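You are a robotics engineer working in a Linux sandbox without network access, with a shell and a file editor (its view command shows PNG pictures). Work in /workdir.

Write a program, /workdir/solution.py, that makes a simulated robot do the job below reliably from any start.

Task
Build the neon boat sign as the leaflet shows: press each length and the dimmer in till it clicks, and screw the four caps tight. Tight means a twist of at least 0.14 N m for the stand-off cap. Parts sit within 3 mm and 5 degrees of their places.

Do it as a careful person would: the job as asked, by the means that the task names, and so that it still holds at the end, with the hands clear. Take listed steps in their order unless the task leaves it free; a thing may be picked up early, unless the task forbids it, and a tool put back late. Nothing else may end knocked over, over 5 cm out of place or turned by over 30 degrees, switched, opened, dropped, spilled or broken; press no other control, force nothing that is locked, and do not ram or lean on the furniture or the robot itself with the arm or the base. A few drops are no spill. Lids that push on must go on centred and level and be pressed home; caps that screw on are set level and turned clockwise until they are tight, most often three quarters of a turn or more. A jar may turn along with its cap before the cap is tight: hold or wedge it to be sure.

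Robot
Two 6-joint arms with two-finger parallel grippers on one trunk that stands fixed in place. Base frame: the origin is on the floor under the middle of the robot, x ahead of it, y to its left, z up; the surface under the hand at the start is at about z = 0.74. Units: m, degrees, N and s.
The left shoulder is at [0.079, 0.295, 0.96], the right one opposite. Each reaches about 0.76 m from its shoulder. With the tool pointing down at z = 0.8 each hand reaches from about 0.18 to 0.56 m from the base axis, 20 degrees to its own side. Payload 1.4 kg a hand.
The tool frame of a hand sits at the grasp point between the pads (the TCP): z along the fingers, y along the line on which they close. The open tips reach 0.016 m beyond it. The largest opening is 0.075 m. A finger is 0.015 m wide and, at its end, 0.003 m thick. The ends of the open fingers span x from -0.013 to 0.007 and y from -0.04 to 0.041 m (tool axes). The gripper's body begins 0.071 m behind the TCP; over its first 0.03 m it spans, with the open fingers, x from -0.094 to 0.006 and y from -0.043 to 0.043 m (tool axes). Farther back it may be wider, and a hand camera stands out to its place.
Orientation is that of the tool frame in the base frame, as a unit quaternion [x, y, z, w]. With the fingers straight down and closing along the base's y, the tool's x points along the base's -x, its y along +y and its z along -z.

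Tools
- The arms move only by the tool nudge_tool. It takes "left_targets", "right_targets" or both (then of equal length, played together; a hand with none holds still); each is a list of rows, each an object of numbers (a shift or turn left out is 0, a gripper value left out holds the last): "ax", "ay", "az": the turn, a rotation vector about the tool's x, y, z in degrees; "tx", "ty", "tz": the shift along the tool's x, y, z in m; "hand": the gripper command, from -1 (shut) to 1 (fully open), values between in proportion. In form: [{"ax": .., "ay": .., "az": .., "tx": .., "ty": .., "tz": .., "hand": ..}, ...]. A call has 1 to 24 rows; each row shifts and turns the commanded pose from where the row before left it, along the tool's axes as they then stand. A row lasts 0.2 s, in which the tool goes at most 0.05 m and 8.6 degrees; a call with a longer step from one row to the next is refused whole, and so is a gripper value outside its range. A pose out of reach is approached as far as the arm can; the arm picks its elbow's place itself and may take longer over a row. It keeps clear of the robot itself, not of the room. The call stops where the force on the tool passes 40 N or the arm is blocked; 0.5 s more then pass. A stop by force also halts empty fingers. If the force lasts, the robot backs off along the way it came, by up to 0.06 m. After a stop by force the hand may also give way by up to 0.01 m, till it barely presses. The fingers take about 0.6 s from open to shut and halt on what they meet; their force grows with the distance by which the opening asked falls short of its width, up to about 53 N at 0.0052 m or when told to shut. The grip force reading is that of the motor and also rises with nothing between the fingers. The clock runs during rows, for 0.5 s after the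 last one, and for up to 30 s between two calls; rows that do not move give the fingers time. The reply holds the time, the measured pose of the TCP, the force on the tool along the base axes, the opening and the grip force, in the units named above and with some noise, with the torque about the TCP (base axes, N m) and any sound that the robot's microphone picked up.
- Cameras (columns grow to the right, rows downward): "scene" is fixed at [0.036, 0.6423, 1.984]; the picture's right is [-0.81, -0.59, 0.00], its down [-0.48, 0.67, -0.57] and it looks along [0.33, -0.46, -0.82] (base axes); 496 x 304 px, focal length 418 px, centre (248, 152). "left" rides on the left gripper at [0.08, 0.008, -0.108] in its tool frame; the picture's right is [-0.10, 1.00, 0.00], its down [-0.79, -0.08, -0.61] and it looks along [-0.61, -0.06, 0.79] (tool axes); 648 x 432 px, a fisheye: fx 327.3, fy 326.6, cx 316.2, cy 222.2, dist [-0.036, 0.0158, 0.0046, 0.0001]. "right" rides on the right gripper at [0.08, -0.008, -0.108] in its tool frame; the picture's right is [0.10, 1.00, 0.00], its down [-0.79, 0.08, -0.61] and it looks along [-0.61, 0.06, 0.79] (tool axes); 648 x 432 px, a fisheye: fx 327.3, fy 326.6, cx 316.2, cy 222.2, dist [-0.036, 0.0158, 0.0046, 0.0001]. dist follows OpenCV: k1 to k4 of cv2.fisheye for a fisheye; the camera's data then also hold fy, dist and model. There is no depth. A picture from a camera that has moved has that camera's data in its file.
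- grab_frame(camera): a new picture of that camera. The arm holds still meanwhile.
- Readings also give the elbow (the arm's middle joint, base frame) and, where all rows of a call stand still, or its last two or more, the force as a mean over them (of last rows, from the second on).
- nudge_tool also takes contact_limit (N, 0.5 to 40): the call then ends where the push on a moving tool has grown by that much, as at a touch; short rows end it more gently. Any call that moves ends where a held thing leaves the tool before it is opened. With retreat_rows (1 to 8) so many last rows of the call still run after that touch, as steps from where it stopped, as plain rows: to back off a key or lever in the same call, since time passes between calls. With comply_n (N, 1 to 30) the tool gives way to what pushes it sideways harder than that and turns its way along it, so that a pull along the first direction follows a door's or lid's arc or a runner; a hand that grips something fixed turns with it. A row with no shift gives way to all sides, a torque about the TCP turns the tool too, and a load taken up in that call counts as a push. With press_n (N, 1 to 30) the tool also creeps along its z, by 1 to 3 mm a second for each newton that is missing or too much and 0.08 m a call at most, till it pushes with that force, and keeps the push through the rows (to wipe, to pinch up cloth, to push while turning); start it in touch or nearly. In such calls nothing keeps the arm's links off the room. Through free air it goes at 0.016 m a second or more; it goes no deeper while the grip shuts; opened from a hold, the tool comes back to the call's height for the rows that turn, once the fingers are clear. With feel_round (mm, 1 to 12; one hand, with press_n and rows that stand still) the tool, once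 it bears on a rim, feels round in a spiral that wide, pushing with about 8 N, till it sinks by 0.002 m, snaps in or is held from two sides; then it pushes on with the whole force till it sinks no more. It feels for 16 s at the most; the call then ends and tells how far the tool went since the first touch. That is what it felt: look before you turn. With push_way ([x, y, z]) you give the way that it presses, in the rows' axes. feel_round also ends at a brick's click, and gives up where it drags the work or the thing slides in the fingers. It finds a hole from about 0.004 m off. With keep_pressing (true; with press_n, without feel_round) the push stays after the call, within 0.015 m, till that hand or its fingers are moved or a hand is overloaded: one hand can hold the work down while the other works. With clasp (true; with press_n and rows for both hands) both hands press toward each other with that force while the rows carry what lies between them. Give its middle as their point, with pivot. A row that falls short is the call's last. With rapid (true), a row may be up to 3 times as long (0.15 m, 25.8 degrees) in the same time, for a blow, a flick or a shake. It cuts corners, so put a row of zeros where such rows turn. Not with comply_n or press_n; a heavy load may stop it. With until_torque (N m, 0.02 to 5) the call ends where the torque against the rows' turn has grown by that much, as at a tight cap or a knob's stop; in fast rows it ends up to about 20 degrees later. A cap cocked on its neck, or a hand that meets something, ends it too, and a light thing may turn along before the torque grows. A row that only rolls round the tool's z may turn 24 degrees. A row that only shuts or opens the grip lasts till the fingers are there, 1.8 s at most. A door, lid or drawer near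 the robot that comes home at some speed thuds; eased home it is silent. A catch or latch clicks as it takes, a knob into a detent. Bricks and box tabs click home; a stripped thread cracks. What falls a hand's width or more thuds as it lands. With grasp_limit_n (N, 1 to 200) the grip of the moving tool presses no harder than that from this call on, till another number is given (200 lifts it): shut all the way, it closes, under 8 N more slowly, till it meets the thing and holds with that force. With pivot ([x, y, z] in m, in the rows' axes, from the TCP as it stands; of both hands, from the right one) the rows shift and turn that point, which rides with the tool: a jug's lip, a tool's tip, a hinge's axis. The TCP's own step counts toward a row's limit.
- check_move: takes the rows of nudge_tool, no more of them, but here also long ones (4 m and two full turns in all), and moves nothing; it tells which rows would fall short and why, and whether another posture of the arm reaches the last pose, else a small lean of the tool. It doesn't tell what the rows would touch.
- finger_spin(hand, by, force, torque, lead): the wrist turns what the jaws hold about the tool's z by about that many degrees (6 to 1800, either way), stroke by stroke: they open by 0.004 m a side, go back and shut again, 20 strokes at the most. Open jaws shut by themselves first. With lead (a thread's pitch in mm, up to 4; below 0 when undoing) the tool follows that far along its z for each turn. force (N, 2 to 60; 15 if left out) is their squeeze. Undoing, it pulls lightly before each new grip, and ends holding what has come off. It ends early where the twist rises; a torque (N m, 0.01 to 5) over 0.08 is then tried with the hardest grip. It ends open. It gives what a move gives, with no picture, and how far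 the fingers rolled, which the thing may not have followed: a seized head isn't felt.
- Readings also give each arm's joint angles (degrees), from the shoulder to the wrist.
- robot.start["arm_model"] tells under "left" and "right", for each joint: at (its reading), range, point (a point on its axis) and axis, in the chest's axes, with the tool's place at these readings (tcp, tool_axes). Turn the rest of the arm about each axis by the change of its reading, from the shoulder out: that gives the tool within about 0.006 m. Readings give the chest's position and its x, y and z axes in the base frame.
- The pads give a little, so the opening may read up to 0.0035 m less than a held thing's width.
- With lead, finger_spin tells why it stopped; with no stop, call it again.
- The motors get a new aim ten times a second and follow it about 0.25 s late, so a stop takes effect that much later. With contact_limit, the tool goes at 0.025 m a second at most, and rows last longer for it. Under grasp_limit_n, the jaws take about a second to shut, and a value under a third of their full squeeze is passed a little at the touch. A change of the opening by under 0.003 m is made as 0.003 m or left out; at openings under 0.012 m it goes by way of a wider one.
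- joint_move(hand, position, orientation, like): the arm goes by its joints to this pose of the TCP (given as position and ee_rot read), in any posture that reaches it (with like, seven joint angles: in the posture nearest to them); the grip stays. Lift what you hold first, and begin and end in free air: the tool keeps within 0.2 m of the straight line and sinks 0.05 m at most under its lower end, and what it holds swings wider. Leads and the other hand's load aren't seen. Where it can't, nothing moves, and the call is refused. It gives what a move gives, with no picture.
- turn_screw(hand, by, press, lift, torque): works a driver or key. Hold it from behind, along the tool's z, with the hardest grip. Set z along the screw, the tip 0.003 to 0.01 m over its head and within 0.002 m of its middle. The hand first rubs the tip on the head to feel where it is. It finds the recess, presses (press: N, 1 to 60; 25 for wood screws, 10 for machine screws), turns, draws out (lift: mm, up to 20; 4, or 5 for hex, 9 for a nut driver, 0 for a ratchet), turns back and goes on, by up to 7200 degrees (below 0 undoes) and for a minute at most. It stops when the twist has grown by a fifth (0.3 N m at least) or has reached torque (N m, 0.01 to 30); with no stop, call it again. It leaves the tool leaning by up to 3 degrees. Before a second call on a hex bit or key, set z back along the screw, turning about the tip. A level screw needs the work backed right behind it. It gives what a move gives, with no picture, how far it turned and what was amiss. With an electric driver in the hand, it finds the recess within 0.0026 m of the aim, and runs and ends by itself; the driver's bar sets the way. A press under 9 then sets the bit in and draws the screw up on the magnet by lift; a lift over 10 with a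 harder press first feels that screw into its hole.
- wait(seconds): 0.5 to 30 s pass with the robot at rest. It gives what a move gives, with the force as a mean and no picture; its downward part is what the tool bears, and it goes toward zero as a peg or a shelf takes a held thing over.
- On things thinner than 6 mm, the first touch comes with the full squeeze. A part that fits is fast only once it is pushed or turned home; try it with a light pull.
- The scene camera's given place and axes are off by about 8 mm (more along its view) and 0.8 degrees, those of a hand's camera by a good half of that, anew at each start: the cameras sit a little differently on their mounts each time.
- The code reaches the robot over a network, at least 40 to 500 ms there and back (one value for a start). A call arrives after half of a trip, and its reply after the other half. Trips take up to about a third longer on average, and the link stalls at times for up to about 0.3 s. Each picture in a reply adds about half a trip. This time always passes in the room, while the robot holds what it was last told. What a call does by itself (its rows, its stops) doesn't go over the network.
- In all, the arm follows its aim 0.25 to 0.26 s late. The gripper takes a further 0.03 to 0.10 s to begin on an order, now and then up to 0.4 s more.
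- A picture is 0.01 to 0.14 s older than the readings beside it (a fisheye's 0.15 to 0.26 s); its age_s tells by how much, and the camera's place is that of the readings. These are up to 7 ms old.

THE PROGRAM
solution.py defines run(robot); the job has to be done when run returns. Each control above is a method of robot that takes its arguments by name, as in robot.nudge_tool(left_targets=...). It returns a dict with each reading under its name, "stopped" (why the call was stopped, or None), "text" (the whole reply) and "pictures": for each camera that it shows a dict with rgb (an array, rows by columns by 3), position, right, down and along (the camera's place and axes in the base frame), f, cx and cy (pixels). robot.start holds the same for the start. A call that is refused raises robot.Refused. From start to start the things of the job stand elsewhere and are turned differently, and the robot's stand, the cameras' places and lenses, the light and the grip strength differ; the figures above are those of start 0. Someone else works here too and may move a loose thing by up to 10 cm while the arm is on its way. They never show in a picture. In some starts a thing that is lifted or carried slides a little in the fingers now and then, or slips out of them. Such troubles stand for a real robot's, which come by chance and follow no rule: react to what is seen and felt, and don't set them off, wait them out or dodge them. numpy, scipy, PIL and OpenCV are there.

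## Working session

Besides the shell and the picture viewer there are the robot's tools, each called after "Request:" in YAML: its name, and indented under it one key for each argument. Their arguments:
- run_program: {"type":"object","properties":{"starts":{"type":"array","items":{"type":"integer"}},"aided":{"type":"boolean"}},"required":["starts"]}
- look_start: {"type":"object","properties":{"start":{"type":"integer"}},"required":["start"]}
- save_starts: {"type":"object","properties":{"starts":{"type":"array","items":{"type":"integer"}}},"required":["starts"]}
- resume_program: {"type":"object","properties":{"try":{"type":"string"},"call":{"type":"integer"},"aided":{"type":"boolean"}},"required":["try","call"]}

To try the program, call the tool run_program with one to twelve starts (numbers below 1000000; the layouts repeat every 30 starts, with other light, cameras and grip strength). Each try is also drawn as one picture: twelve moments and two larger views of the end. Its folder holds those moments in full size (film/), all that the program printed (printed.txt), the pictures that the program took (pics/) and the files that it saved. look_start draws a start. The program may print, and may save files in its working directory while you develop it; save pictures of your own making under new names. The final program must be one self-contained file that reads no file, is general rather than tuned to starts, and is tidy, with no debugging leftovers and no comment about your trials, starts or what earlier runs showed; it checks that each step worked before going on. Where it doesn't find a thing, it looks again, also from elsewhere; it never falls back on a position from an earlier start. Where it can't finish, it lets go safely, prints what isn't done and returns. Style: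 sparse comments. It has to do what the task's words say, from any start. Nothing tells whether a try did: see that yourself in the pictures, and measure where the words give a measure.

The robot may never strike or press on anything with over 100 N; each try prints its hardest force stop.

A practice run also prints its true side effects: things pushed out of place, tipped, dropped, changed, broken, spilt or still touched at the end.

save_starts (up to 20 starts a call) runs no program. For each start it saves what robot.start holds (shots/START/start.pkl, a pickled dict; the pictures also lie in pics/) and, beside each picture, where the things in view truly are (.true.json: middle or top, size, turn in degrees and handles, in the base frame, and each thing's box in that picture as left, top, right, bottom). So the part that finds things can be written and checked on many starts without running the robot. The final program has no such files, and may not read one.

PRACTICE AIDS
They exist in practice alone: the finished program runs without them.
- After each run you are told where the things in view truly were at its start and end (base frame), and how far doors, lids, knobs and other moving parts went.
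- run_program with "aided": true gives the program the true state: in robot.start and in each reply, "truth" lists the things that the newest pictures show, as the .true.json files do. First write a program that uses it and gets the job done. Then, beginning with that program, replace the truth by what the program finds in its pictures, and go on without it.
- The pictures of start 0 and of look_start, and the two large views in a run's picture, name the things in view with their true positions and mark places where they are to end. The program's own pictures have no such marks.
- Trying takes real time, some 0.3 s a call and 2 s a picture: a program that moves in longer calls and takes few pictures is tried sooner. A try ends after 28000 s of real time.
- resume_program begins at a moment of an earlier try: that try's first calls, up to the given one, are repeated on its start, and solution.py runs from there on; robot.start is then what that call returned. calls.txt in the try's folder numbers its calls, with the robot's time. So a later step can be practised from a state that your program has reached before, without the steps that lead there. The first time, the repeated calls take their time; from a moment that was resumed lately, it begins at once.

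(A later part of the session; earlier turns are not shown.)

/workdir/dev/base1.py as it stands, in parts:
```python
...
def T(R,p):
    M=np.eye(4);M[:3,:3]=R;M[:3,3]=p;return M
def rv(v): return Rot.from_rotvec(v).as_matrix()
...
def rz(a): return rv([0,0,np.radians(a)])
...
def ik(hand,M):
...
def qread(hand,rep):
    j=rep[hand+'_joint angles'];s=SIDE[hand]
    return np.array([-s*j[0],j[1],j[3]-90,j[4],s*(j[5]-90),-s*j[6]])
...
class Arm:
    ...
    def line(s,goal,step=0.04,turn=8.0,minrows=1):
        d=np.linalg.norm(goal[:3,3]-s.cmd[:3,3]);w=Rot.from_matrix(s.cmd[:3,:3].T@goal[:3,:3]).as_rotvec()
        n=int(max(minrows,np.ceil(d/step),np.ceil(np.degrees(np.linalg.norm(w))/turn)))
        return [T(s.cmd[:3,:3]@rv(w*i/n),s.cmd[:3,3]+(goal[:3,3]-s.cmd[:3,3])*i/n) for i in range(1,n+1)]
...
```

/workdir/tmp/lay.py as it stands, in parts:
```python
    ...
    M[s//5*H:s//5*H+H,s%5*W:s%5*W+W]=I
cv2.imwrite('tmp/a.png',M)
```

Request:
run_program:
  starts: [0,2,9]
  aided: true

```text
start 0: the program ran to its end; ended at 262 s after 170 calls; force stops 0; side effects: none; picture: runs/005_start0/film.png
truly, at the start (base frame, m): sign backboard middle [0.495, -0.05, 0.758], turned -90.0 degrees; neon wave middle [0.399, -0.376, 0.748], turned -92.0 degrees; neon wave middle [0.662, -0.372, 0.748], turned 89.0 degrees; neon hull middle [0.308, 0.091, 0.748], turned -84.0 degrees; neon deck line middle [0.458, 0.213, 0.746], turned -102.0 degrees; neon mast middle [0.41, 0.268, 0.748], turned 5.0 degrees; neon pennant middle [0.743, 0.376, 0.746], turned 158.0 degrees; neon mainsail middle [0.554, 0.204, 0.748], turned -88.0 degrees; neon jib middle [0.534, 0.327, 0.748], turned -88.0 degrees; neon sun middle [0.605, -0.577, 0.748],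 turned 45.0 degrees; neon horizon middle [0.397, -0.584, 0.746], turned 77.0 degrees; long neon gleam middle [0.649, 0.191, 0.746], turned 115.0 degrees; short neon gleam middle [0.553, 0.428, 0.746], turned 7.0 degrees; neon gull middle [0.455, -0.283, 0.748], turned -98.0 degrees; neon gull middle [0.517, -0.362, 0.748], turned 102.0 degrees; dimmer middle [0.337, 0.258, 0.75], turned 63.0 degrees
truly, at the end (base frame, m): sign backboard middle [0.495, -0.05, 0.758], turned -90.0 degrees; neon wave middle [0.399, -0.376, 0.748], turned -92.0 degrees; neon wave middle [0.662, -0.372, 0.748], turned 89.0 degrees; neon hull middle [0.308, 0.091, 0.748], turned -84.0 degrees; neon mast middle [0.41, 0.268, 0.748], turned 5.0 degrees; neon pennant middle [0.743, 0.376, 0.746], turned 158.0 degrees; neon mainsail middle [0.554, 0.204, 0.748], turned -88.0 degrees; neon jib middle [0.534, 0.327, 0.748], turned -88.0 degrees; neon sun middle [0.605, -0.577, 0.748], turned 45.0 degrees; neon horizon middle [0.397, -0.584, 0.746], turned 77.0 degrees; long neon gleam middle [0.649, 0.191, 0.746], turned 115.0 degrees; short neon gleam middle [0.553, 0.428, 0.746], turned 7.0 degrees; neon gull middle [0.455, -0.283, 0.748], turned -98.0 degrees; neon gull middle [0.517, -0.362, 0.748], turned 102.0 degrees; dimmer middle [0.337, 0.258, 0.75], turned 63.0 degrees; stand-off cap middle [0.495, -0.427, 0.746], turned 114.0 degrees
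left hand would fall short: row 1 (row 1: joint 4 at its end (1 is at the shoulder); short by 0.331 m and 0.0 degrees; no clear posture reaches the last pose from here)
stair 109.53519868850708
pics 355.4833035469055
stair 454.6711549758911
pics 658.1003198623657
time_s: 261.9
left_position: [0.3063, 0.3013, 0.9478]
left_ee_rot: [0.011, 1.0, 0.001, 0.0]
left_ft_force: [5.9, 0.7, 1.9]
left_moment: [0.02, -0.07, -0.07]
left_width: 0.0749
left_grip_force: 0.1
left_joint angles: [0.0, 4.5, 0.0, 107.3, 68.3, 90.1, -1.3]
left_elbow: [0.101, 0.3001, 1.2232]
right_position: [0.2811, -0.4192, 0.949]
right_ee_rot: [0.177, 0.984, -0.004, -0.013]
right_ft_force: [6.4, -3.0, 1.7]
right_moment: [-0.04, 0.14, -0.04]
right_width: 0.0749
right_grip_force: 0.0
right_joint angles: [-26.6, 6.6, 0.0, 105.0, 69.7, 90.9, -6.3]
right_elbow: [0.1051, -0.3231, 1.222]
chest position: [0.0002, -0.0001, 0.96]
chest axes: [[1.0, 0.0, 0.0], [0.0, 1.0, 0.0], [0.0, 0.0, 1.0]]

start 2: the program ran to its end; ended at 240 s after 170 calls; force stops 0; side effects: none; picture: runs/005_start2/film.png
truly, at the start (base frame, m): sign backboard middle [0.394, -0.061, 0.758], turned -97.0 degrees; neon wave middle [0.265, -0.332, 0.748], turned -85.0 degrees; neon wave middle [0.303, -0.433, 0.748], turned -6.0 degrees; neon hull middle [0.223, 0.265, 0.748], turned -121.0 degrees; neon deck line middle [0.619, 0.309, 0.746], turned 92.0 degrees; neon mast middle [0.319, 0.245, 0.748], turned 5.0 degrees; neon pennant middle [0.345, 0.435, 0.746], turned 99.0 degrees; neon mainsail middle [0.416, 0.206, 0.748], turned -82.0 degrees; neon jib middle [0.427, 0.309, 0.748], turned -97.0 degrees; neon sun middle [0.506, -0.613, 0.748], turned -46.0 degrees; neon horizon middle [0.384, -0.354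, 0.746], turned 26.0 degrees; long neon gleam middle [0.513, 0.312, 0.746], turned -78.0 degrees; short neon gleam middle [0.501, 0.416, 0.746], turned 54.0 degrees; neon gull middle [0.385, -0.543, 0.748], turned 1.0 degrees; neon gull middle [0.306, -0.55, 0.748], turned -57.0 degrees; dimmer middle [0.27, 0.451, 0.75], turned -162.0 degrees
truly, at the end (base frame, m): sign backboard middle [0.394, -0.061, 0.758], turned -97.0 degrees; neon wave middle [0.265, -0.332, 0.748], turned -85.0 degrees; neon wave middle [0.303, -0.433, 0.748], turned -6.0 degrees; neon hull middle [0.223, 0.265, 0.748], turned -121.0 degrees; neon deck line middle [0.619, 0.309, 0.746], turned 92.0 degrees; neon mast middle [0.319, 0.245, 0.748], turned 5.0 degrees; neon pennant middle [0.345, 0.435, 0.746], turned 99.0 degrees; neon mainsail middle [0.416, 0.206, 0.748], turned -82.0 degrees; neon jib middle [0.427, 0.309, 0.748], turned -97.0 degrees; neon sun middle [0.506, -0.613, 0.748], turned -46.0 degrees; neon horizon middle [0.384, -0.354, 0.746], turned 26.0 degrees; long neon gleam middle [0.513, 0.312, 0.746], turned -78.0 degrees; short neon gleam middle [0.501, 0.416, 0.746], turned 54.0 degrees; neon gull middle [0.385, -0.543, 0.748], turned 1.0 degrees; neon gull middle [0.306, -0.55, 0.748], turned -57.0 degrees; dimmer middle [0.27, 0.451, 0.75], turned -162.0 degrees
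left hand would fall short: row 1 (row 1: joint 4 at its end (1 is at the shoulder); short by 0.331 m and 0.0 degrees; no clear posture reaches the last pose from here)
stair 99.1622302532196
pics 339.87964487075806
stair 422.7541332244873
pics 611.2207188606262
time_s: 240.3
left_position: [0.3057, 0.3001, 0.9477]
left_ee_rot: [0.009, 1.0, -0.006, 0.0]
left_ft_force: [5.4, 1.0, 1.2]
left_moment: [-0.05, -0.07, -0.07]
left_width: 0.0749
left_grip_force: 0.1
left_joint angles: [-0.3, 4.3, 0.0, 107.4, 68.2, 89.3, -1.3]
left_elbow: [0.1001, 0.3, 1.2232]
right_position: [0.279, -0.4169, 0.9474]
right_ee_rot: [0.178, 0.984, 0.007, 0.007]
right_ft_force: [-3.5, 2.9, -3.1]
right_moment: [-0.01, -0.13, -0.06]
right_width: 0.0749
right_grip_force: 0.1
right_joint angles: [-27.6, 4.3, 0.0, 107.4, 67.7, 89.0, -7.0]
right_elbow: [0.0949, -0.318, 1.2232]
chest position: [-0.0002, 0.0001, 0.9601]
chest axes: [[1.0, 0.0, 0.0], [0.0, 1.0, 0.0], [0.0, 0.0, 1.0]]

start 9: the program ran to its end; ended at 261 s after 170 calls; force stops 0; side effects: none; picture: runs/005_start9/film.png
truly, at the start (base frame, m): sign backboard middle [0.395, -0.05, 0.758], turned -90.0 degrees; neon wave middle [0.244, -0.313, 0.748], turned 79.0 degrees; neon wave middle [0.396, -0.334, 0.748], turned -77.0 degrees; neon hull middle [0.278, 0.235, 0.748], turned 123.0 degrees; neon deck line middle [0.565, 0.054, 0.746], turned -94.0 degrees; neon mast middle [0.275, 0.501, 0.746], turned -99.0 degrees; neon pennant middle [0.226, 0.071, 0.746], turned -126.0 degrees; neon mainsail middle [0.467, 0.265, 0.748], turned 99.0 degrees; neon jib middle [0.47, 0.494, 0.748], turned 2.0 degrees; neon sun middle [0.469, -0.341, 0.748], turned -100.0 degrees; neon horizon middle [0.554, -0.385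, 0.746], turned -91.0 degrees; long neon gleam middle [0.403, 0.37, 0.746], turned 162.0 degrees; short neon gleam middle [0.303, 0.424, 0.746], turned -124.0 degrees; neon gull middle [0.213, -0.473, 0.748], turned 80.0 degrees; neon gull middle [0.3, -0.461, 0.748], turned -95.0 degrees; dimmer middle [0.603, 0.382, 0.75], turned -62.0 degrees
truly, at the end (base frame, m): sign backboard middle [0.395, -0.05, 0.758], turned -90.0 degrees; neon wave middle [0.244, -0.313, 0.748], turned 79.0 degrees; neon wave middle [0.396, -0.334, 0.748], turned -77.0 degrees; neon hull middle [0.278, 0.235, 0.748], turned 123.0 degrees; neon deck line middle [0.565, 0.054, 0.746], turned -94.0 degrees; neon mast middle [0.275, 0.501, 0.746], turned -99.0 degrees; neon pennant middle [0.226, 0.071, 0.746], turned -126.0 degrees; neon mainsail middle [0.467, 0.265, 0.748], turned 99.0 degrees; neon jib middle [0.47, 0.494, 0.748], turned 2.0 degrees; neon sun middle [0.469, -0.341, 0.748], turned -100.0 degrees; neon horizon middle [0.554, -0.385, 0.746], turned -91.0 degrees; long neon gleam middle [0.403, 0.37, 0.746], turned 162.0 degrees; short neon gleam middle [0.303, 0.424, 0.746], turned -124.0 degrees; neon gull middle [0.213, -0.473, 0.748], turned 80.0 degrees; neon gull middle [0.3, -0.461, 0.748], turned -95.0 degrees; dimmer middle [0.603, 0.382, 0.75], turned -62.0 degrees
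left hand would fall short: row 1 (row 1: joint 4 at its end (1 is at the shoulder); short by 0.329 m and 0.0 degrees; no clear posture reaches the last pose from here)
stair 109.9811441898346
pics 373.41788244247437
stair 469.5754973888397
pics 665.3733656406403
time_s: 260.9
left_position: [0.3065, 0.3002, 0.9476]
left_ee_rot: [0.008, 1.0, -0.005, 0.001]
left_ft_force: [6.0, 1.4, 2.2]
left_moment: [-0.02, -0.04, -0.04]
left_width: 0.0751
left_grip_force: 0.1
left_joint angles: [-0.2, 4.4, 0.0, 107.4, 68.1, 89.4, -1.1]
left_elbow: [0.1001, 0.3001, 1.2231]
right_position: [0.2849, -0.4238, 0.9449]
right_ee_rot: [0.182, 0.983, -0.008, -0.004]
right_ft_force: [2.1, -0.2, -1.4]
right_moment: [-0.14, -0.07, -0.11]
right_width: 0.0751
right_grip_force: 0.0
right_joint angles: [-27.1, 6.9, 0.0, 105.4, 68.0, 91.1, -6.1]
right_elbow: [0.1058, -0.3239, 1.2222]
chest position: [0.0001, 0.0002, 0.9599]
chest axes: [[1.0, 0.0, 0.0], [0.0, 1.0, 0.0], [0.0, 0.0, 1.0]]
```

```bash
cd /workdir; ls runs runs/*start9; cat runs/*start9/printed.txt | cut -c1-400
```

```text
runs:
002_start1
004_start0
005_start0
005_start2
005_start9

runs/005_start9:
calls.txt
film
film.png
log.pkl
pics
printed.txt
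solution.py
left hand would fall short: row 1 (row 1: joint 4 at its end (1 is at the shoulder); short by 0.329 m and 0.0 degrees; no clear posture reaches the last pose from here)
stair 109.9811441898346
pics 373.41788244247437
stair 469.5754973888397
pics 665.3733656406403
time_s: 260.9
left_position: [0.3065, 0.3002, 0.9476]
left_ee_rot: [0.008, 1.0, -0.005, 0.001]
left_ft_force: [6.0, 1.4, 2.2]
left_moment: [-0.02, -0.04, -0.04]
left_width: 0.0751
left_grip_force: 0.1
left_joint angles: [-0.2, 4.4, 0.0, 107.4, 68.1, 89.4, -1.1]
left_elbow: [0.1001, 0.3001, 1.2231]
right_position: [0.2849, -0.4238, 0.9449]
right_ee_rot: [0.182, 0.983, -0.008, -0.004]
right_ft_force: [2.1, -0.2, -1.4]
right_moment: [-0.14, -0.07, -0.11]
right_width: 0.0751
right_grip_force: 0.0
right_joint angles: [-27.1, 6.9, 0.0, 105.4, 68.0, 91.1, -6.1]
right_elbow: [0.1058, -0.3239, 1.2222]
chest position: [0.0001, 0.0002, 0.9599]
chest axes: [[1.0, 0.0, 0.0], [0.0, 1.0, 0.0], [0.0, 0.0, 1.0]]
```

```bash
cd /workdir; cat > tmp/stair.py <<'E'
exec(open('dev/base1.py').read())
for s in (0,2,9):
  L=pickle.load(open(f'runs/005_start{s}/log.pkl','rb'))
  for h in ('left','right'):
    S=[e for e in L if e['tag']=='stair' and e['hand']==h]
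    qc=np.array([ik(h,e['cmd']) for e in S]);qm=np.array([ik(h,T(Rot.from_quat(e['rep'][h+'_ee_rot']).as_matrix(),e['rep'][h+'_position'])) for e in S])
    if s==0 and h=='right':
        for a,b,e in zip(qc,qm,S): print((a-qc[0]).round(1)[0],(b-qc[0]).round(2),(b-a).round(2),e['rep'][h+'_ft_force'],e['rep'][h+'_moment'],e['rep']['time_s'])
    E=qm-qc
    print(s,h,'up',E[7:9].mean(0).round(2),'down',E[19:25].mean(0).round(2),'up',E[-3:].mean(0).round(2))
    S=[e for e in L if e['tag']=='move' and e['hand']==h]
    qc=np.array([ik(h,e['cmd']) for e in S]);qm=np.array([qread(h,e['rep']) for e in S])
    if s==0 and h=='right':
        for i in range(1,len(S)): print(qc[i].round(0),(qc[i]-qc[i-1]).round(0),(qm[i]-qc[i]).round(1))
E
python3 tmp/stair.py; python3 -c "
import pickle
L=pickle.load(open('runs/005_start0/log.pkl','rb'))
n=0
for e in L:
    for t in e.get('truth') or []:
        if 'cap' in t['name'] and n<3: print(t);n+=1
print(set(t['name'] for e in L for t in e.get('truth') or []))
"
```

```text
0 left up [-0.43 -1.09  0.63 -0.93 -1.09 -0.87] down [ 0.48  2.09 -1.13  1.57  0.87  0.99] up [-0.5  -1.52  1.46 -1.39 -0.9  -0.93]
0.0 [-0.13 -0.84  0.75  1.27  0.04 -1.05] [-0.13 -0.84  0.75  1.27  0.04 -1.05] [-6.4, -1.6, -0.4] [-0.04, 0.11, 0.05] 140.9
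0.6 [ 0.23 -0.7   0.34  1.27  0.11 -0.11] [-0.37 -1.3   0.94  0.67 -0.49 -0.71] [-7.3, -2.9, -0.8] [-0.03, 0.03, 0.06] 141.9
1.2 [ 0.75 -0.09 -0.24  1.34  0.26  0.4 ] [-0.45 -1.29  0.96  0.14 -0.94 -0.8 ] [-8.1, -2.4, -0.6] [-0.1, -0.05, 0.1] 142.9
1.8 [ 1.5   0.44 -0.85  1.51  0.77  0.92] [-0.3  -1.36  0.95 -0.29 -1.03 -0.88] [-8.3, -4.2, 0.0] [-0.08, -0.09, 0.09] 144.1
2.4 [ 2.02  0.7  -0.98  1.43  1.39  1.43] [-0.38 -1.7   1.42 -0.97 -1.01 -0.97] [-7.4, -2.4, -0.8] [-0.06, -0.08, 0.11] 145.1
3.0 [ 2.66  1.86 -2.11  2.28  2.03  2.28] [-0.34 -1.14  0.89 -0.72 -0.97 -0.72] [-8.8, -3.0, -0.1] [-0.05, -0.13, 0.09] 146.3
3.6 [ 3.26  2.14 -2.1   2.39  2.65  2.75] [-0.34 -1.46  1.5  -1.21 -0.95 -0.85] [-8.3, -3.0, -0.9] [-0.08, -0.1, 0.05] 147.3
4.2 [ 4.07  2.7  -2.89  3.09  2.97  3.54] [-0.13 -1.5   1.31 -1.11 -1.23 -0.66] [-8.3, -2.3, 0.0] [-0.09, -0.15, 0.09] 148.3
4.8 [ 4.59  3.32 -3.35  3.61  3.83  4.12] [-0.21 -1.48  1.45 -1.19 -0.97 -0.68] [-8.2, -3.5, -0.8] [-0.08, -0.12, 0.07] 149.5
4.2 [ 4.38  3.43 -3.62  3.87  3.86  4.14] [ 0.18 -0.77  0.58 -0.33 -0.34 -0.06] [-6.5, -2.1, 0.1] [0.01, -0.08, 0.03] 150.5
3.6 [ 3.89  3.47 -3.64  3.76  3.81  4.  ] [ 0.29 -0.13 -0.04  0.16  0.21  0.4 ] [-2.0, 0.2, -0.4] [0.01, 0.0, -0.08] 151.6
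3.0 [ 3.47  3.34 -3.45  3.51  3.72  3.71] [ 0.47  0.34 -0.45  0.51  0.72  0.71] [2.8, 1.2, 0.7] [0.07, 0.07, -0.06] 152.6
2.4 [ 2.81  3.3  -3.42  3.43  3.29  3.4 ] [ 0.41  0.9  -1.02  1.03  0.89  1.  ] [5.3, 2.8, 1.4] [0.08, 0.08, -0.07] 153.7
1.8 [ 2.13  3.33 -2.8   3.08  2.73  2.73] [ 0.33  1.53 -1.    1.28  0.93  0.93] [8.3, 2.7, -0.2] [0.05, 0.1, -0.04] 154.7
1.2 [ 1.51  3.25 -2.34  2.28  2.21  2.14] [ 0.31  2.05 -1.14  1.08  1.01  0.94] [7.9, 2.8, -0.7] [0.06, 0.08, -0.08] 155.8
0.6 [ 0.7   2.45 -1.39  1.53  1.87  1.35] [ 0.1   1.85 -0.79  0.93  1.27  0.75] [9.0, 2.9, -1.1] [0.09, 0.08, -0.06] 156.8
0.0 [ 0.39  1.7  -0.47  0.85  1.13  0.83] [ 0.39  1.7  -0.47  0.85  1.13  0.83] [8.5, 2.6, -1.1] [0.06, 0.1, -0.07] 157.8
-0.6 [-0.23  1.49 -0.48  0.66  0.41  0.1 ] [ 0.37  2.09 -1.08  1.26  1.01  0.7 ] [8.1, 2.2, -1.0] [0.09, 0.11, -0.06] 158.9
-1.2 [-0.96  0.82  0.02  0.08  0.1  -0.62] [ 0.24  2.02 -1.18  1.28  1.3   0.58] [7.7, 3.1, -0.3] [0.07, 0.09, -0.09] 159.9
-1.8 [-1.42  0.33  0.43 -0.36 -0.73 -0.85] [ 0.38  2.13 -1.37  1.44  1.07  0.95] [8.1, 2.8, 0.3] [0.05, 0.07, -0.08] 161.0
-2.4 [-1.99 -0.74  1.36 -1.14 -1.4  -1.65] [ 0.41  1.66 -1.04  1.26  1.    0.75] [8.1, 3.2, 0.3] [0.09, 0.1, -0.1] 162.0
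-3.0 [-2.51 -1.15  1.93 -1.89 -1.98 -2.3 ] [ 0.49  1.85 -1.07  1.11  1.02  0.7 ] [8.1, 2.8, 0.7] [0.06, 0.11, -0.08] 163.1
-3.6 [-3.26 -1.89  2.7  -2.41 -2.53 -2.72] [ 0.34  1.71 -0.9   1.19  1.07  0.88] [8.7, 2.3, 0.3] [0.07, 0.11, -0.06] 164.1
-4.2 [-3.75 -2.42  3.1  -2.9  -3.2  -3.47] [ 0.45  1.78 -1.1   1.3   1.    0.73] [7.9, 2.5, 0.5] [0.11, 0.12, -0.07] 165.1
-4.8 [-4.33 -3.16  4.12 -3.8  -3.75 -3.73] [ 0.47  1.64 -0.68  1.    1.05  1.07] [7.9, 1.1, 1.0] [0.14, 0.08, -0.04] 166.2
-4.2 [-4.15 -3.08  3.99 -3.75 -3.75 -3.9 ] [ 0.05  1.12 -0.21  0.45  0.45  0.3 ] [4.1, 0.7, -1.0] [0.04, 0.04, -0.03] 167.2
-3.6 [-4.   -3.12  4.01 -3.74 -3.65 -3.86] [-0.4   0.48  0.41 -0.14 -0.05 -0.26] [-1.0, -0.8, -1.9] [0.0, -0.05, -0.01] 168.3
-3.0 [-3.34 -3.09  4.   -3.76 -3.55 -3.66] [-0.34 -0.09  1.   -0.76 -0.55 -0.66] [-4.8, -1.7, -3.0] [-0.06, -0.08, 0.05] 169.3
-2.4 [-2.63 -3.05  3.88 -3.54 -3.45 -3.17] [-0.23 -0.65  1.48 -1.14 -1.05 -0.77] [-5.1, -2.2, -1.3] [-0.07, -0.12, 0.08] 170.5
-1.8 [-2.02 -3.01  3.23 -2.77 -2.98 -2.55] [-0.22 -1.21  1.43 -0.97 -1.18 -0.75] [-8.0, -0.6, -1.3] [-0.07, -0.09, 0.06] 171.6
-1.2 [-1.59 -2.79  2.67 -2.21 -2.26 -1.98] [-0.39 -1.59  1.47 -1.01 -1.06 -0.78] [-8.3, -3.7, -0.7] [-0.05, -0.09, 0.07] 172.6
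-0.6 [-0.96 -1.91  1.82 -1.44 -1.52 -1.56] [-0.36 -1.31  1.22 -0.84 -0.92 -0.96] [-7.3, -3.0, -0.4] [-0.07, -0.1, 0.03] 173.8
0.0 [-0.33 -1.36  1.36 -0.93 -1.04 -0.79] [-0.33 -1.36  1.36 -0.93 -1.04 -0.79] [-8.3, -3.4, -1.0] [-0.09, -0.11, 0.08] 174.8
0.6 [ 0.19 -1.02  1.28 -0.87 -0.39 -0.16] [-0.41 -1.62  1.88 -1.47 -0.99 -0.76] [-7.4, -2.1, -1.8] [-0.03, -0.11, 0.08] 175.9
1.2 [ 0.77 -0.5   0.58 -0.03  0.25  0.43] [-0.43 -1.7   1.78 -1.23 -0.95 -0.77] [-7.9, -3.5, -0.5] [-0.05, -0.09, 0.08] 177.0
1.8 [ 1.5   0.39 -0.37  0.6   0.76  0.81] [-0.3  -1.41  1.43 -1.2  -1.04 -0.99] [-8.2, -3.3, -0.5] [-0.04, -0.12, 0.09] 178.0
2.4 [ 2.08  0.84 -0.9   1.22  1.39  1.38] [-0.32 -1.56  1.5  -1.18 -1.01 -1.02] [-7.5, -2.7, -0.6] [-0.06, -0.09, 0.05] 179.1
0 right up [-0.17 -1.49  1.38 -1.15 -1.1  -0.67] down [ 0.42  1.79 -1.03  1.22  1.03  0.85] up [-0.35 -1.56  1.57 -1.2  -1.   -0.93]
[32. 36.  1. 24. -3. 67.] [-10.   7.   0. -17.  14.  79.] [ 0.1 -1.4 -0.9  1.4 -0.8 -1.1]
[ 21.  13.  31.  12.   5. -16.] [-11. -23.  30. -12.   8. -83.] [ 0.5  1.5 -1.   1.2 -0.9  0.8]
[ 31.  64. -48.  73.  23. -37.] [  9.  51. -79.  62.  18. -21.] [ 0.  -1.7  1.2 -1.2 -1.2  0.8]
[24. 29.  0. 38. 21. 32.] [ -6. -35.  48. -35.  -2.  69.] [ 0.3  1.9 -1.3  1.4  1.2 -0.9]
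[ 42.  35.  -8.  48. -15.  38.] [ 18.   6.  -8.  10. -35.   6.] [-0.  -1.7  1.8 -1.5  1.2 -0.8]
[ 20.  63. -42.  66.  19.  30.] [-23.  28. -34.  18.  34.  -8.] [-0.4 -2.2  2.2 -1.4 -1.1  0.6]
[ 24.  62. -53.  71.  10.  46.] [  4.  -0. -11.   5.  -9.  16.] [-0.2  0.   0.5 -0.6  1.1 -1.2]
[ 11.  20.  14.  42.  27. -30.] [-13. -42.  67. -29.  17. -76.] [ 0.4  1.9 -1.5  1.4 -1.2  0.8]
[ 28.  51. -25.  53.  -2. -88.] [ 17.  31. -40.  11. -29. -58.] [-0.1 -1.7  1.5 -1.1  1.   0.7]
[ 35.  11.  25.  22. -18.  -6.] [  7. -40.  51. -31. -16.  81.] [-0.4  1.6 -1.1  1.   1.1 -1. ]
[ 25.   5.  31.  27.   7. -17.] [ -9.  -7.   6.   5.  25. -11.] [ 0.3  1.2 -1.1 -1.  -1.1  0.7]
[ 32.  41. -10.  58.  19. -88.] [  7.  36. -41.  31.  12. -71.] [-0.3 -1.3  1.1 -0.7 -1.   0.9]
[30. 19. 23. 22. 11. 13.] [ -2. -22.  32. -35.  -9. 101.] [ 0.2  1.5 -0.9  1.   1.  -1. ]
[ 37.  47. -14.  32.  -4. -72.] [  6.  28. -37.  10. -15. -85.] [-0.3 -1.7  1.6 -1.4  1.2  0.9]
[ 35.  39. -11.  50.   8. -57.] [-1. -8.  4. 18. 13. 15.] [ 0.4  1.9 -1.  -1.2 -1.  -0.8]
[ 33.  58. -39.  78.   9. -83.] [ -3.  19. -28.  28.   1. -26.] [ 0.3 -2.2  2.4 -1.6 -0.9  0.7]
[ 40.  36.  -2.  32.  -0. -90.] [  7. -22.  37. -46. -10.  -8.] [-0.2  2.  -1.3  1.4  1.   0.9]
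[ 12.  43. -20.  65.  17.  -1.] [-28.   7. -18.  33.  18.  90.] [ 0.3 -1.3  1.  -0.7 -0.9 -1. ]
[21. 26. 20. 24. 19. 84.] [  9. -17.  40. -41.   1.  85.] [-0.1  1.8 -1.1  1.2 -1.1 -0.8]
[ 37.  56. -39.  75.  -0. -29.] [  16.   30.  -59.   51.  -19. -114.] [-0.1 -1.5  1.1 -1.1  1.1  0.9]
[ 23.  46. -29.  73.  -2.  95.] [-14. -10.  10.  -2.  -1. 124.] [ 0.1  2.2 -1.1  0.5  0.8 -1. ]
2 left up [-0.43 -1.76  1.57 -1.42 -0.99 -0.75] down [ 0.44  2.05 -0.76  0.96  1.05  0.91] up [-0.33 -1.65  1.36 -1.27 -1.07 -0.64]
2 right up [-0.59 -1.7   1.44 -1.19 -1.01 -0.97] down [ 0.55  1.78 -0.86  1.04  1.05  0.82] up [-0.43 -1.58  1.41 -0.97 -1.15 -0.82]
9 left up [-0.35 -1.32  1.15 -1.39 -1.29 -0.66] down [ 0.39  2.19 -1.21  1.48  1.01  0.71] up [-0.45 -1.36  1.   -1.12 -1.2  -0.69]
9 right up [-0.27 -1.81  1.51 -1.65 -1.39 -0.86] down [ 0.36  2.02 -1.07  1.54  1.41  0.91] up [-0.26 -1.71  1.22 -1.26 -1.3  -0.91]
{'short neon gleam', 'dimmer', 'neon mainsail', 'neon horizon', 'neon pennant', 'neon hull', 'neon sun', 'sign backboard', 'neon gull', 'long neon gleam', 'neon mast', 'neon wave', 'neon jib', 'neon deck line'}
```

```bash
cd /workdir
cat > dev/cam.py <<'E'
class Cam:
    def __init__(s,pic):
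        s.rgb=pic['rgb'];s.h,s.w=s.rgb.shape[:2]
        s.f=np.array([pic['f'],pic.get('fy',pic['f'])]);s.c=np.array([pic['cx'],pic['cy']])
        s.k=np.array(pic['dist']) if pic.get('model')=='fisheye' else None
        u,_,v=np.linalg.svd(np.array([pic['right'],pic['down'],pic['along']]).T)
        s.pose=T(u@v,pic['position'])
    def proj(s,P):
        if s.k is None: return P[...,:2]/P[...,2:]*s.f+s.c
        r=np.maximum(np.hypot(P[...,0],P[...,1]),1e-9);t=np.arctan2(r,P[...,2]);t2=t*t;k=s.k
        return P[...,:2]*(t*(1+t2*(k[0]+t2*(k[1]+t2*(k[2]+t2*k[3]))))/r)[...,None]*s.f+s.c
    def ray(s,uv):
        m=(np.asarray(uv,float)-s.c)/s.f
        if s.k is None:
            d=np.concatenate([m,np.ones_like(m[...,:1])],-1);return d/np.linalg.norm(d,axis=-1,keepdims=True)
        td=np.maximum(np.hypot(m[...,0],m[...,1]),1e-9);t=td.copy();k=s.k
        for _ in range(6):
            t2=t*t;t=td/(1+t2*(k[0]+t2*(k[1]+t2*(k[2]+t2*k[3]))))
        return np.concatenate([m*(np.sin(t)/td)[...,None],np.cos(t)[...,None]],-1)
def inv(M):
    return T(M[:3,:3].T,-M[:3,:3].T@M[:3,3])
def app(M,P): return np.asarray(P)@M[:3,:3].T+M[:3,3]
def rectify(cam,M,xr,yr,z,res):
    X,Y=np.meshgrid(np.arange(xr[0],xr[1],res),np.arange(yr[1],yr[0],-res))
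    uv=cam.proj(app(M,np.stack([X,Y,np.full_like(X,z)],-1))).astype(np.float32)
    return cv2.remap(cam.rgb,uv[...,0],uv[...,1],cv2.INTER_CUBIC)
def loadpic(path):
    import json
    p=json.load(open(path.replace('.png','.json')));p['rgb']=cv2.imread(path)[...,::-1].copy();return p
E
cat > tmp/t.py <<'E'
exec(open('dev/base1.py').read());exec(open('dev/cam.py').read())
L=[e for e in pickle.load(open('runs/005_start9/log.pkl','rb')) if e['tag']=='board']
B=T(rz(-90),[0.395,-0.05,0.766])
ims=[]
for i,e in enumerate(L):
    c=Cam(e['pic']);I=rectify(c,inv(c.pose)@B,(-.22,.22),(-.17,.17),0,0.002);cv2.putText(I,str(i),(3,15),0,.5,(255,255,0));ims.append(I)
M=np.vstack([np.hstack(ims[i:i+7]) for i in range(0,42,7)])
cv2.imwrite('tmp/a.png',M[...,::-1])
E
python3 tmp/t.py
```

```text
(no output)
```

View /workdir/tmp/a.png

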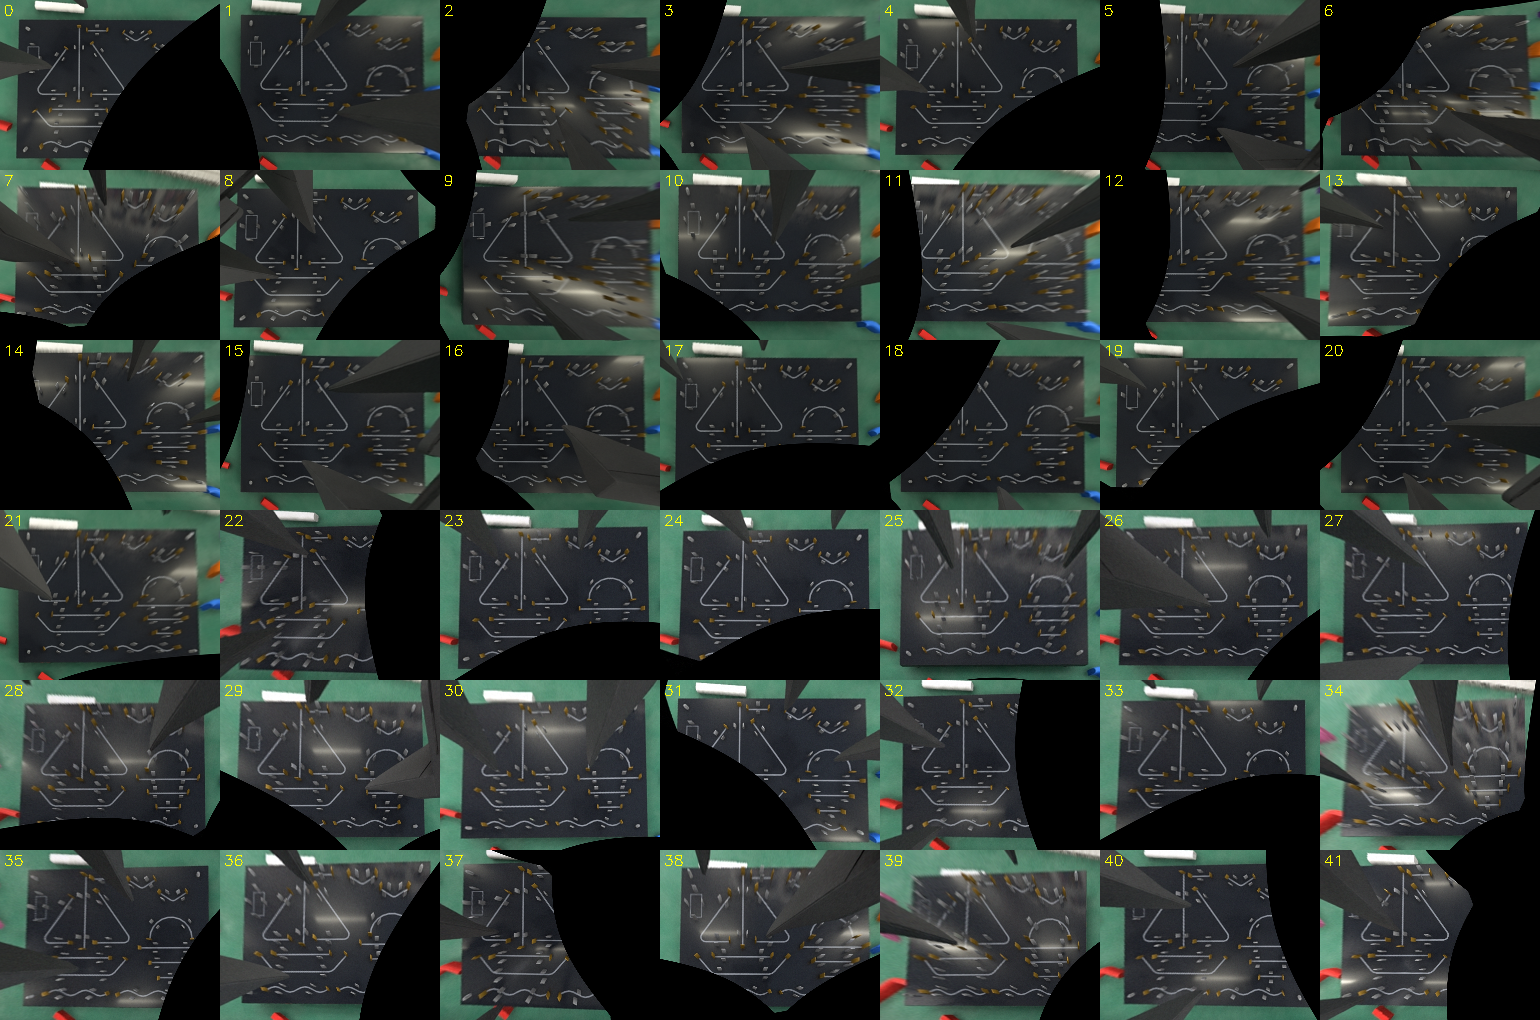

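```bash
cd /workdir; cat > tmp/t.py <<'E'
exec(open('dev/base1.py').read());exec(open('dev/cam.py').read())
from scipy.optimize import least_squares
from scipy.ndimage import map_coordinates as mc
L=[e for e in pickle.load(open('runs/005_start9/log.pkl','rb')) if e['tag']=='board']
B=T(rz(-90),[0.395,-0.05,0.766])
def D(x): return T(rv(x[3:]),x[:3])
c=Cam(L[15]['pic']);M=inv(c.pose)@B
f=cv2.GaussianBlur(c.rgb.astype(np.float32),(0,0),.8);g=f[...,1]-f[...,0]
t=np.linspace(-1,1,40)[1:-1]
P=np.array([[a*.18,s*.135,0] for s in(-1,1) for a in t]+[[s*.18,a*.135,0] for s in(-1,1) for a in t]);N=np.array([[0,s,0] for s in(-1,1) for a in t]+[[s,0,0] for s in(-1,1) for a in t],float)
for rng in (30,15,6,3,3):
    uv=c.proj(app(M,P));tn=c.proj(app(M,P+1e-3*np.cross(N,[0,0,1])))-uv;n=np.stack([tn[:,1],-tn[:,0]],1);n/=np.linalg.norm(n,axis=1)[:,None]
    n*=np.sign(np.sum(n*(c.proj(app(M,P+1e-3*N))-uv),1))[:,None]
    s=np.arange(-rng,rng+.01,.25);S=uv[:,None]+n[:,None]*s[:,None]
    smp=lambda S:mc(g,[S[...,1],S[...,0]],order=1,cval=np.nan)
    G=smp(S+n[:,None])-smp(S-n[:,None]);G=np.nan_to_num(G);k=G.argmax(1);good=G.max(1)>15;Q=uv+n*s[k][:,None]
    r=least_squares(lambda x:np.sum((c.proj(app(M@D(x),P))-Q)*n,1)[good],np.zeros(6),loss='cauchy',f_scale=rng/6);M=M@D(r.x);print(good.sum(),np.median(abs(r.fun)))
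I=rectify(c,M,(-.19,.19),(-.145,.145),0,0.00025)
I=np.clip(I.astype(float)*1.6,0,255).astype(np.uint8)
for x in range(-180,181,20): cv2.line(I,((x+190)*4,0),((x+190)*4,2000),(0,120,120),1);cv2.putText(I,str(x),((x+190)*4+2,12),0,.45,(255,255,0))
for y in range(-140,141,20): cv2.line(I,(0,(145-y)*4),(2000,(145-y)*4),(0,120,120),1);cv2.putText(I,str(y),(0,(145-y)*4-2),0,.45,(255,255,0))
cv2.imwrite('tmp/a.png',I[...,::-1]);print(inv(M))
E
python3 tmp/t.py
```

```text
57 1.4527519105213142
54 1.2467570354269943
48 0.3283867080139876
43 0.2107105352896986
42 0.22579136348745124
[[ 0.1514  0.7925  0.5907 -0.1786]
 [ 0.8943 -0.3644  0.2598 -0.0923]
 [ 0.4211  0.489  -0.7639  0.1907]
 [ 0.      0.      0.      1.    ]]
```

View /workdir/tmp/a.png

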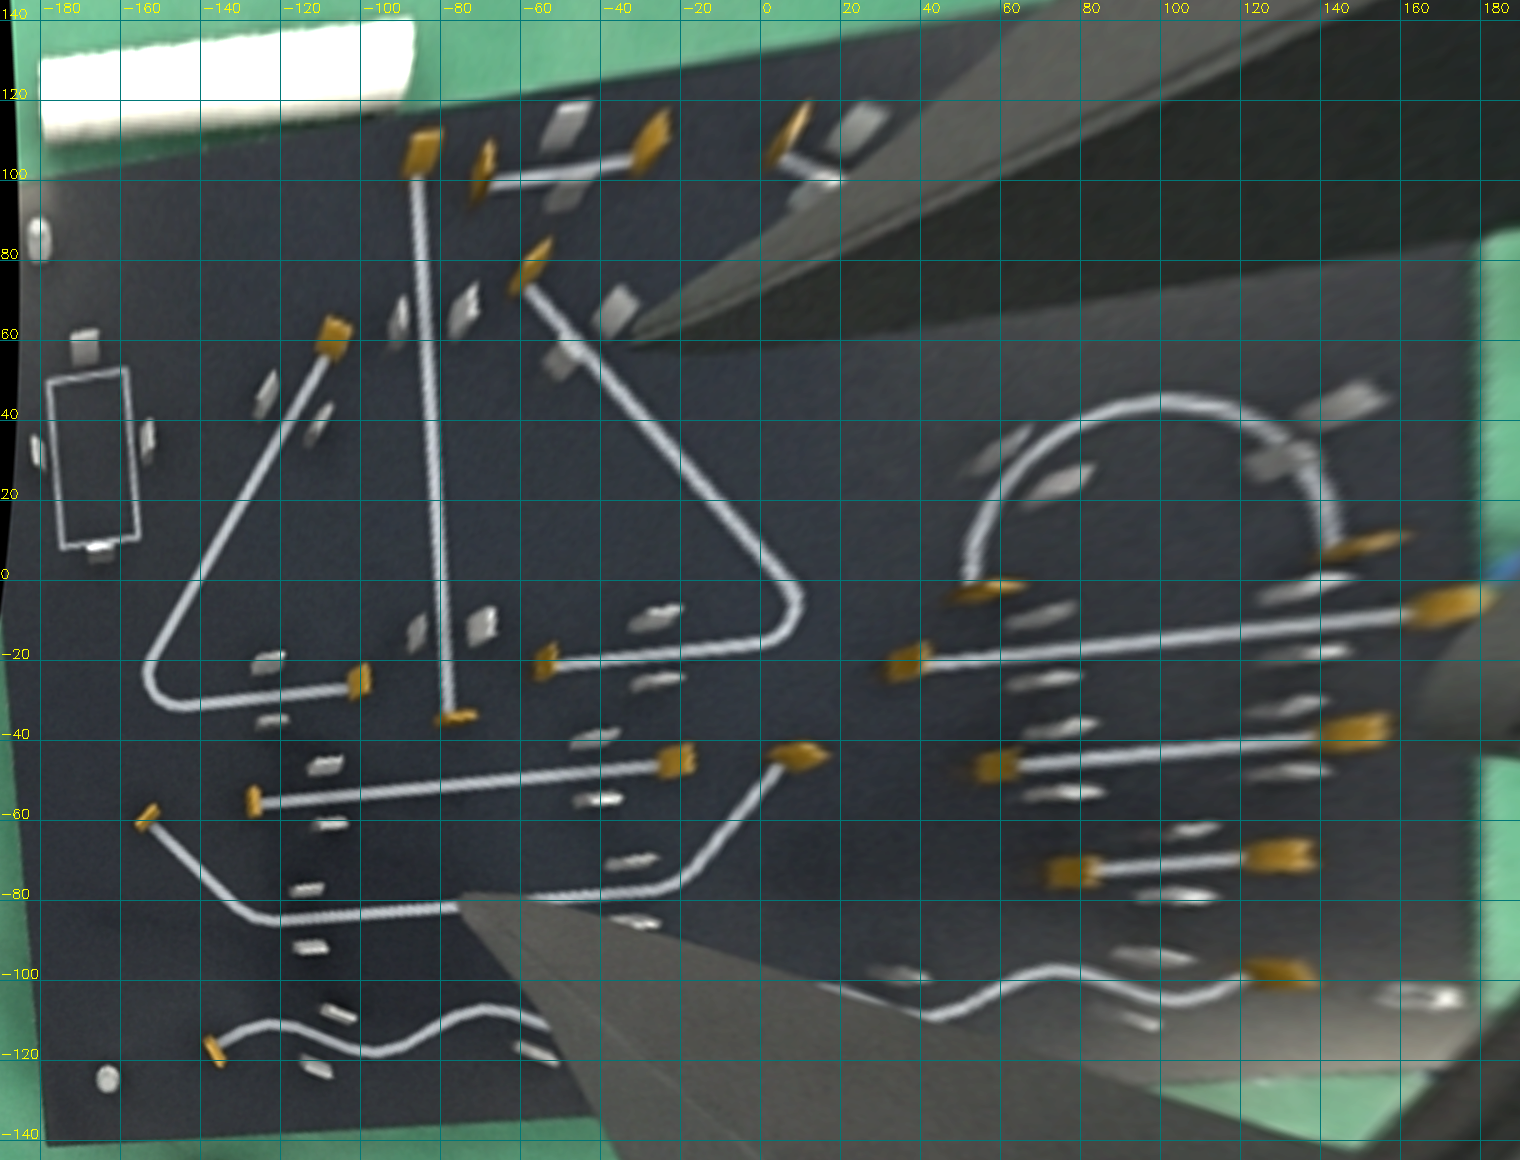

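```bash
cd /workdir; cat > tmp/t.py <<'E'
import numpy as np,cv2
H=cv2.getPerspectiveTransform(np.float32([[-186.5,100],[-178.5,-141.5],[178,-121.5],[179,159]]),np.float32([[-180,135],[-180,-135],[180,-135],[180,135]]))
for n,p in dict(mast=[(-78,-33),(-86,101)],pen=[(-69,99),(-31,105)],jib=[(-108,56),(-157,-32.5),(-102,-27)],main=[(-59,73),(17,-14),(-52,-21.5)],deck=[(-125,-56),(-25,-46.5)],hull=[(-152,-61),(-126,-86),(-21,-77),(5,-46)],hor=[(35,-22),(164,-8)],g1=[(57,-47),(140,-40)],g2=[(76,-73),(122,-70)],sun=[(52,-2),(103,45),(143,8)],wave=[(-135,-116),(-122,-111),(-96,-118),(-68,-107),(43,-109),(74,-97.5),(104,-105),(122,-100)],dim=[(-178,49.5),(-158.5,52.5),(-155.5,11),(-174.5,8)],gull=[(5,106),(20,100)],stud=[(-163,-125),(-180,81),(158,-104)]).items():
    print(n,cv2.perspectiveTransform(np.float32([p]),H)[0].round(0).tolist())
exec(open('dev/base1.py').read());exec(open('dev/cam.py').read())
L=[e for e in pickle.load(open('runs/005_start9/log.pkl','rb')) if e['tag']=='board']
c=Cam(L[24]['pic']);I=rectify(c,inv(c.pose)@T(rz(-90),[0.395,-0.05,0.766]),(-.2,.2),(-.04,.16),0,0.0004)
for x in range(-180,181,20): cv2.line(I,(int((x+200)*2.5),0),(int((x+200)*2.5),2000),(0,120,120),1);cv2.putText(I,str(x),(int((x+200)*2.5)+2,12),0,.4,(255,255,0))
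for y in range(-40,141,20): cv2.line(I,(0,int((160-y)*2.5)),(2000,int((160-y)*2.5)),(0,120,120),1);cv2.putText(I,str(y),(0,int((160-y)*2.5)-2),0,.4,(255,255,0))
cv2.imwrite('tmp/a.png',I[...,::-1])
E
python3 tmp/t.py
```

```text
mast [[-65.0, -24.0], [-70.0, 119.0]]
pen [[-53.0, 114.0], [-14.0, 115.0]]
jib [[-95.0, 75.0], [-151.0, -14.0], [-91.0, -15.0]]
main [[-43.0, 86.0], [32.0, -14.0], [-38.0, -14.0]]
deck [[-117.0, -44.0], [-11.0, -43.0]]
hull [[-147.0, -46.0], [-119.0, -77.0], [-7.0, -76.0], [19.0, -46.0]]
hor [[49.0, -24.0], [167.0, -23.0]]
g1 [[70.0, -51.0], [146.0, -52.0]]
g2 [[88.0, -79.0], [130.0, -80.0]]
sun [[65.0, -5.0], [113.0, 36.0], [149.0, -5.0]]
wave [[-129.0, -109.0], [-115.0, -105.0], [-87.0, -114.0], [-56.0, -104.0], [56.0, -114.0], [86.0, -104.0], [114.0, -114.0], [130.0, -110.0]]
dim [[-172.0, 79.0], [-150.0, 79.0], [-148.0, 33.0], [-170.0, 33.0]]
gull [[21.0, 110.0], [36.0, 102.0]]
stud [[-161.0, -117.0], [-173.0, 113.0], [162.0, -116.0]]
```

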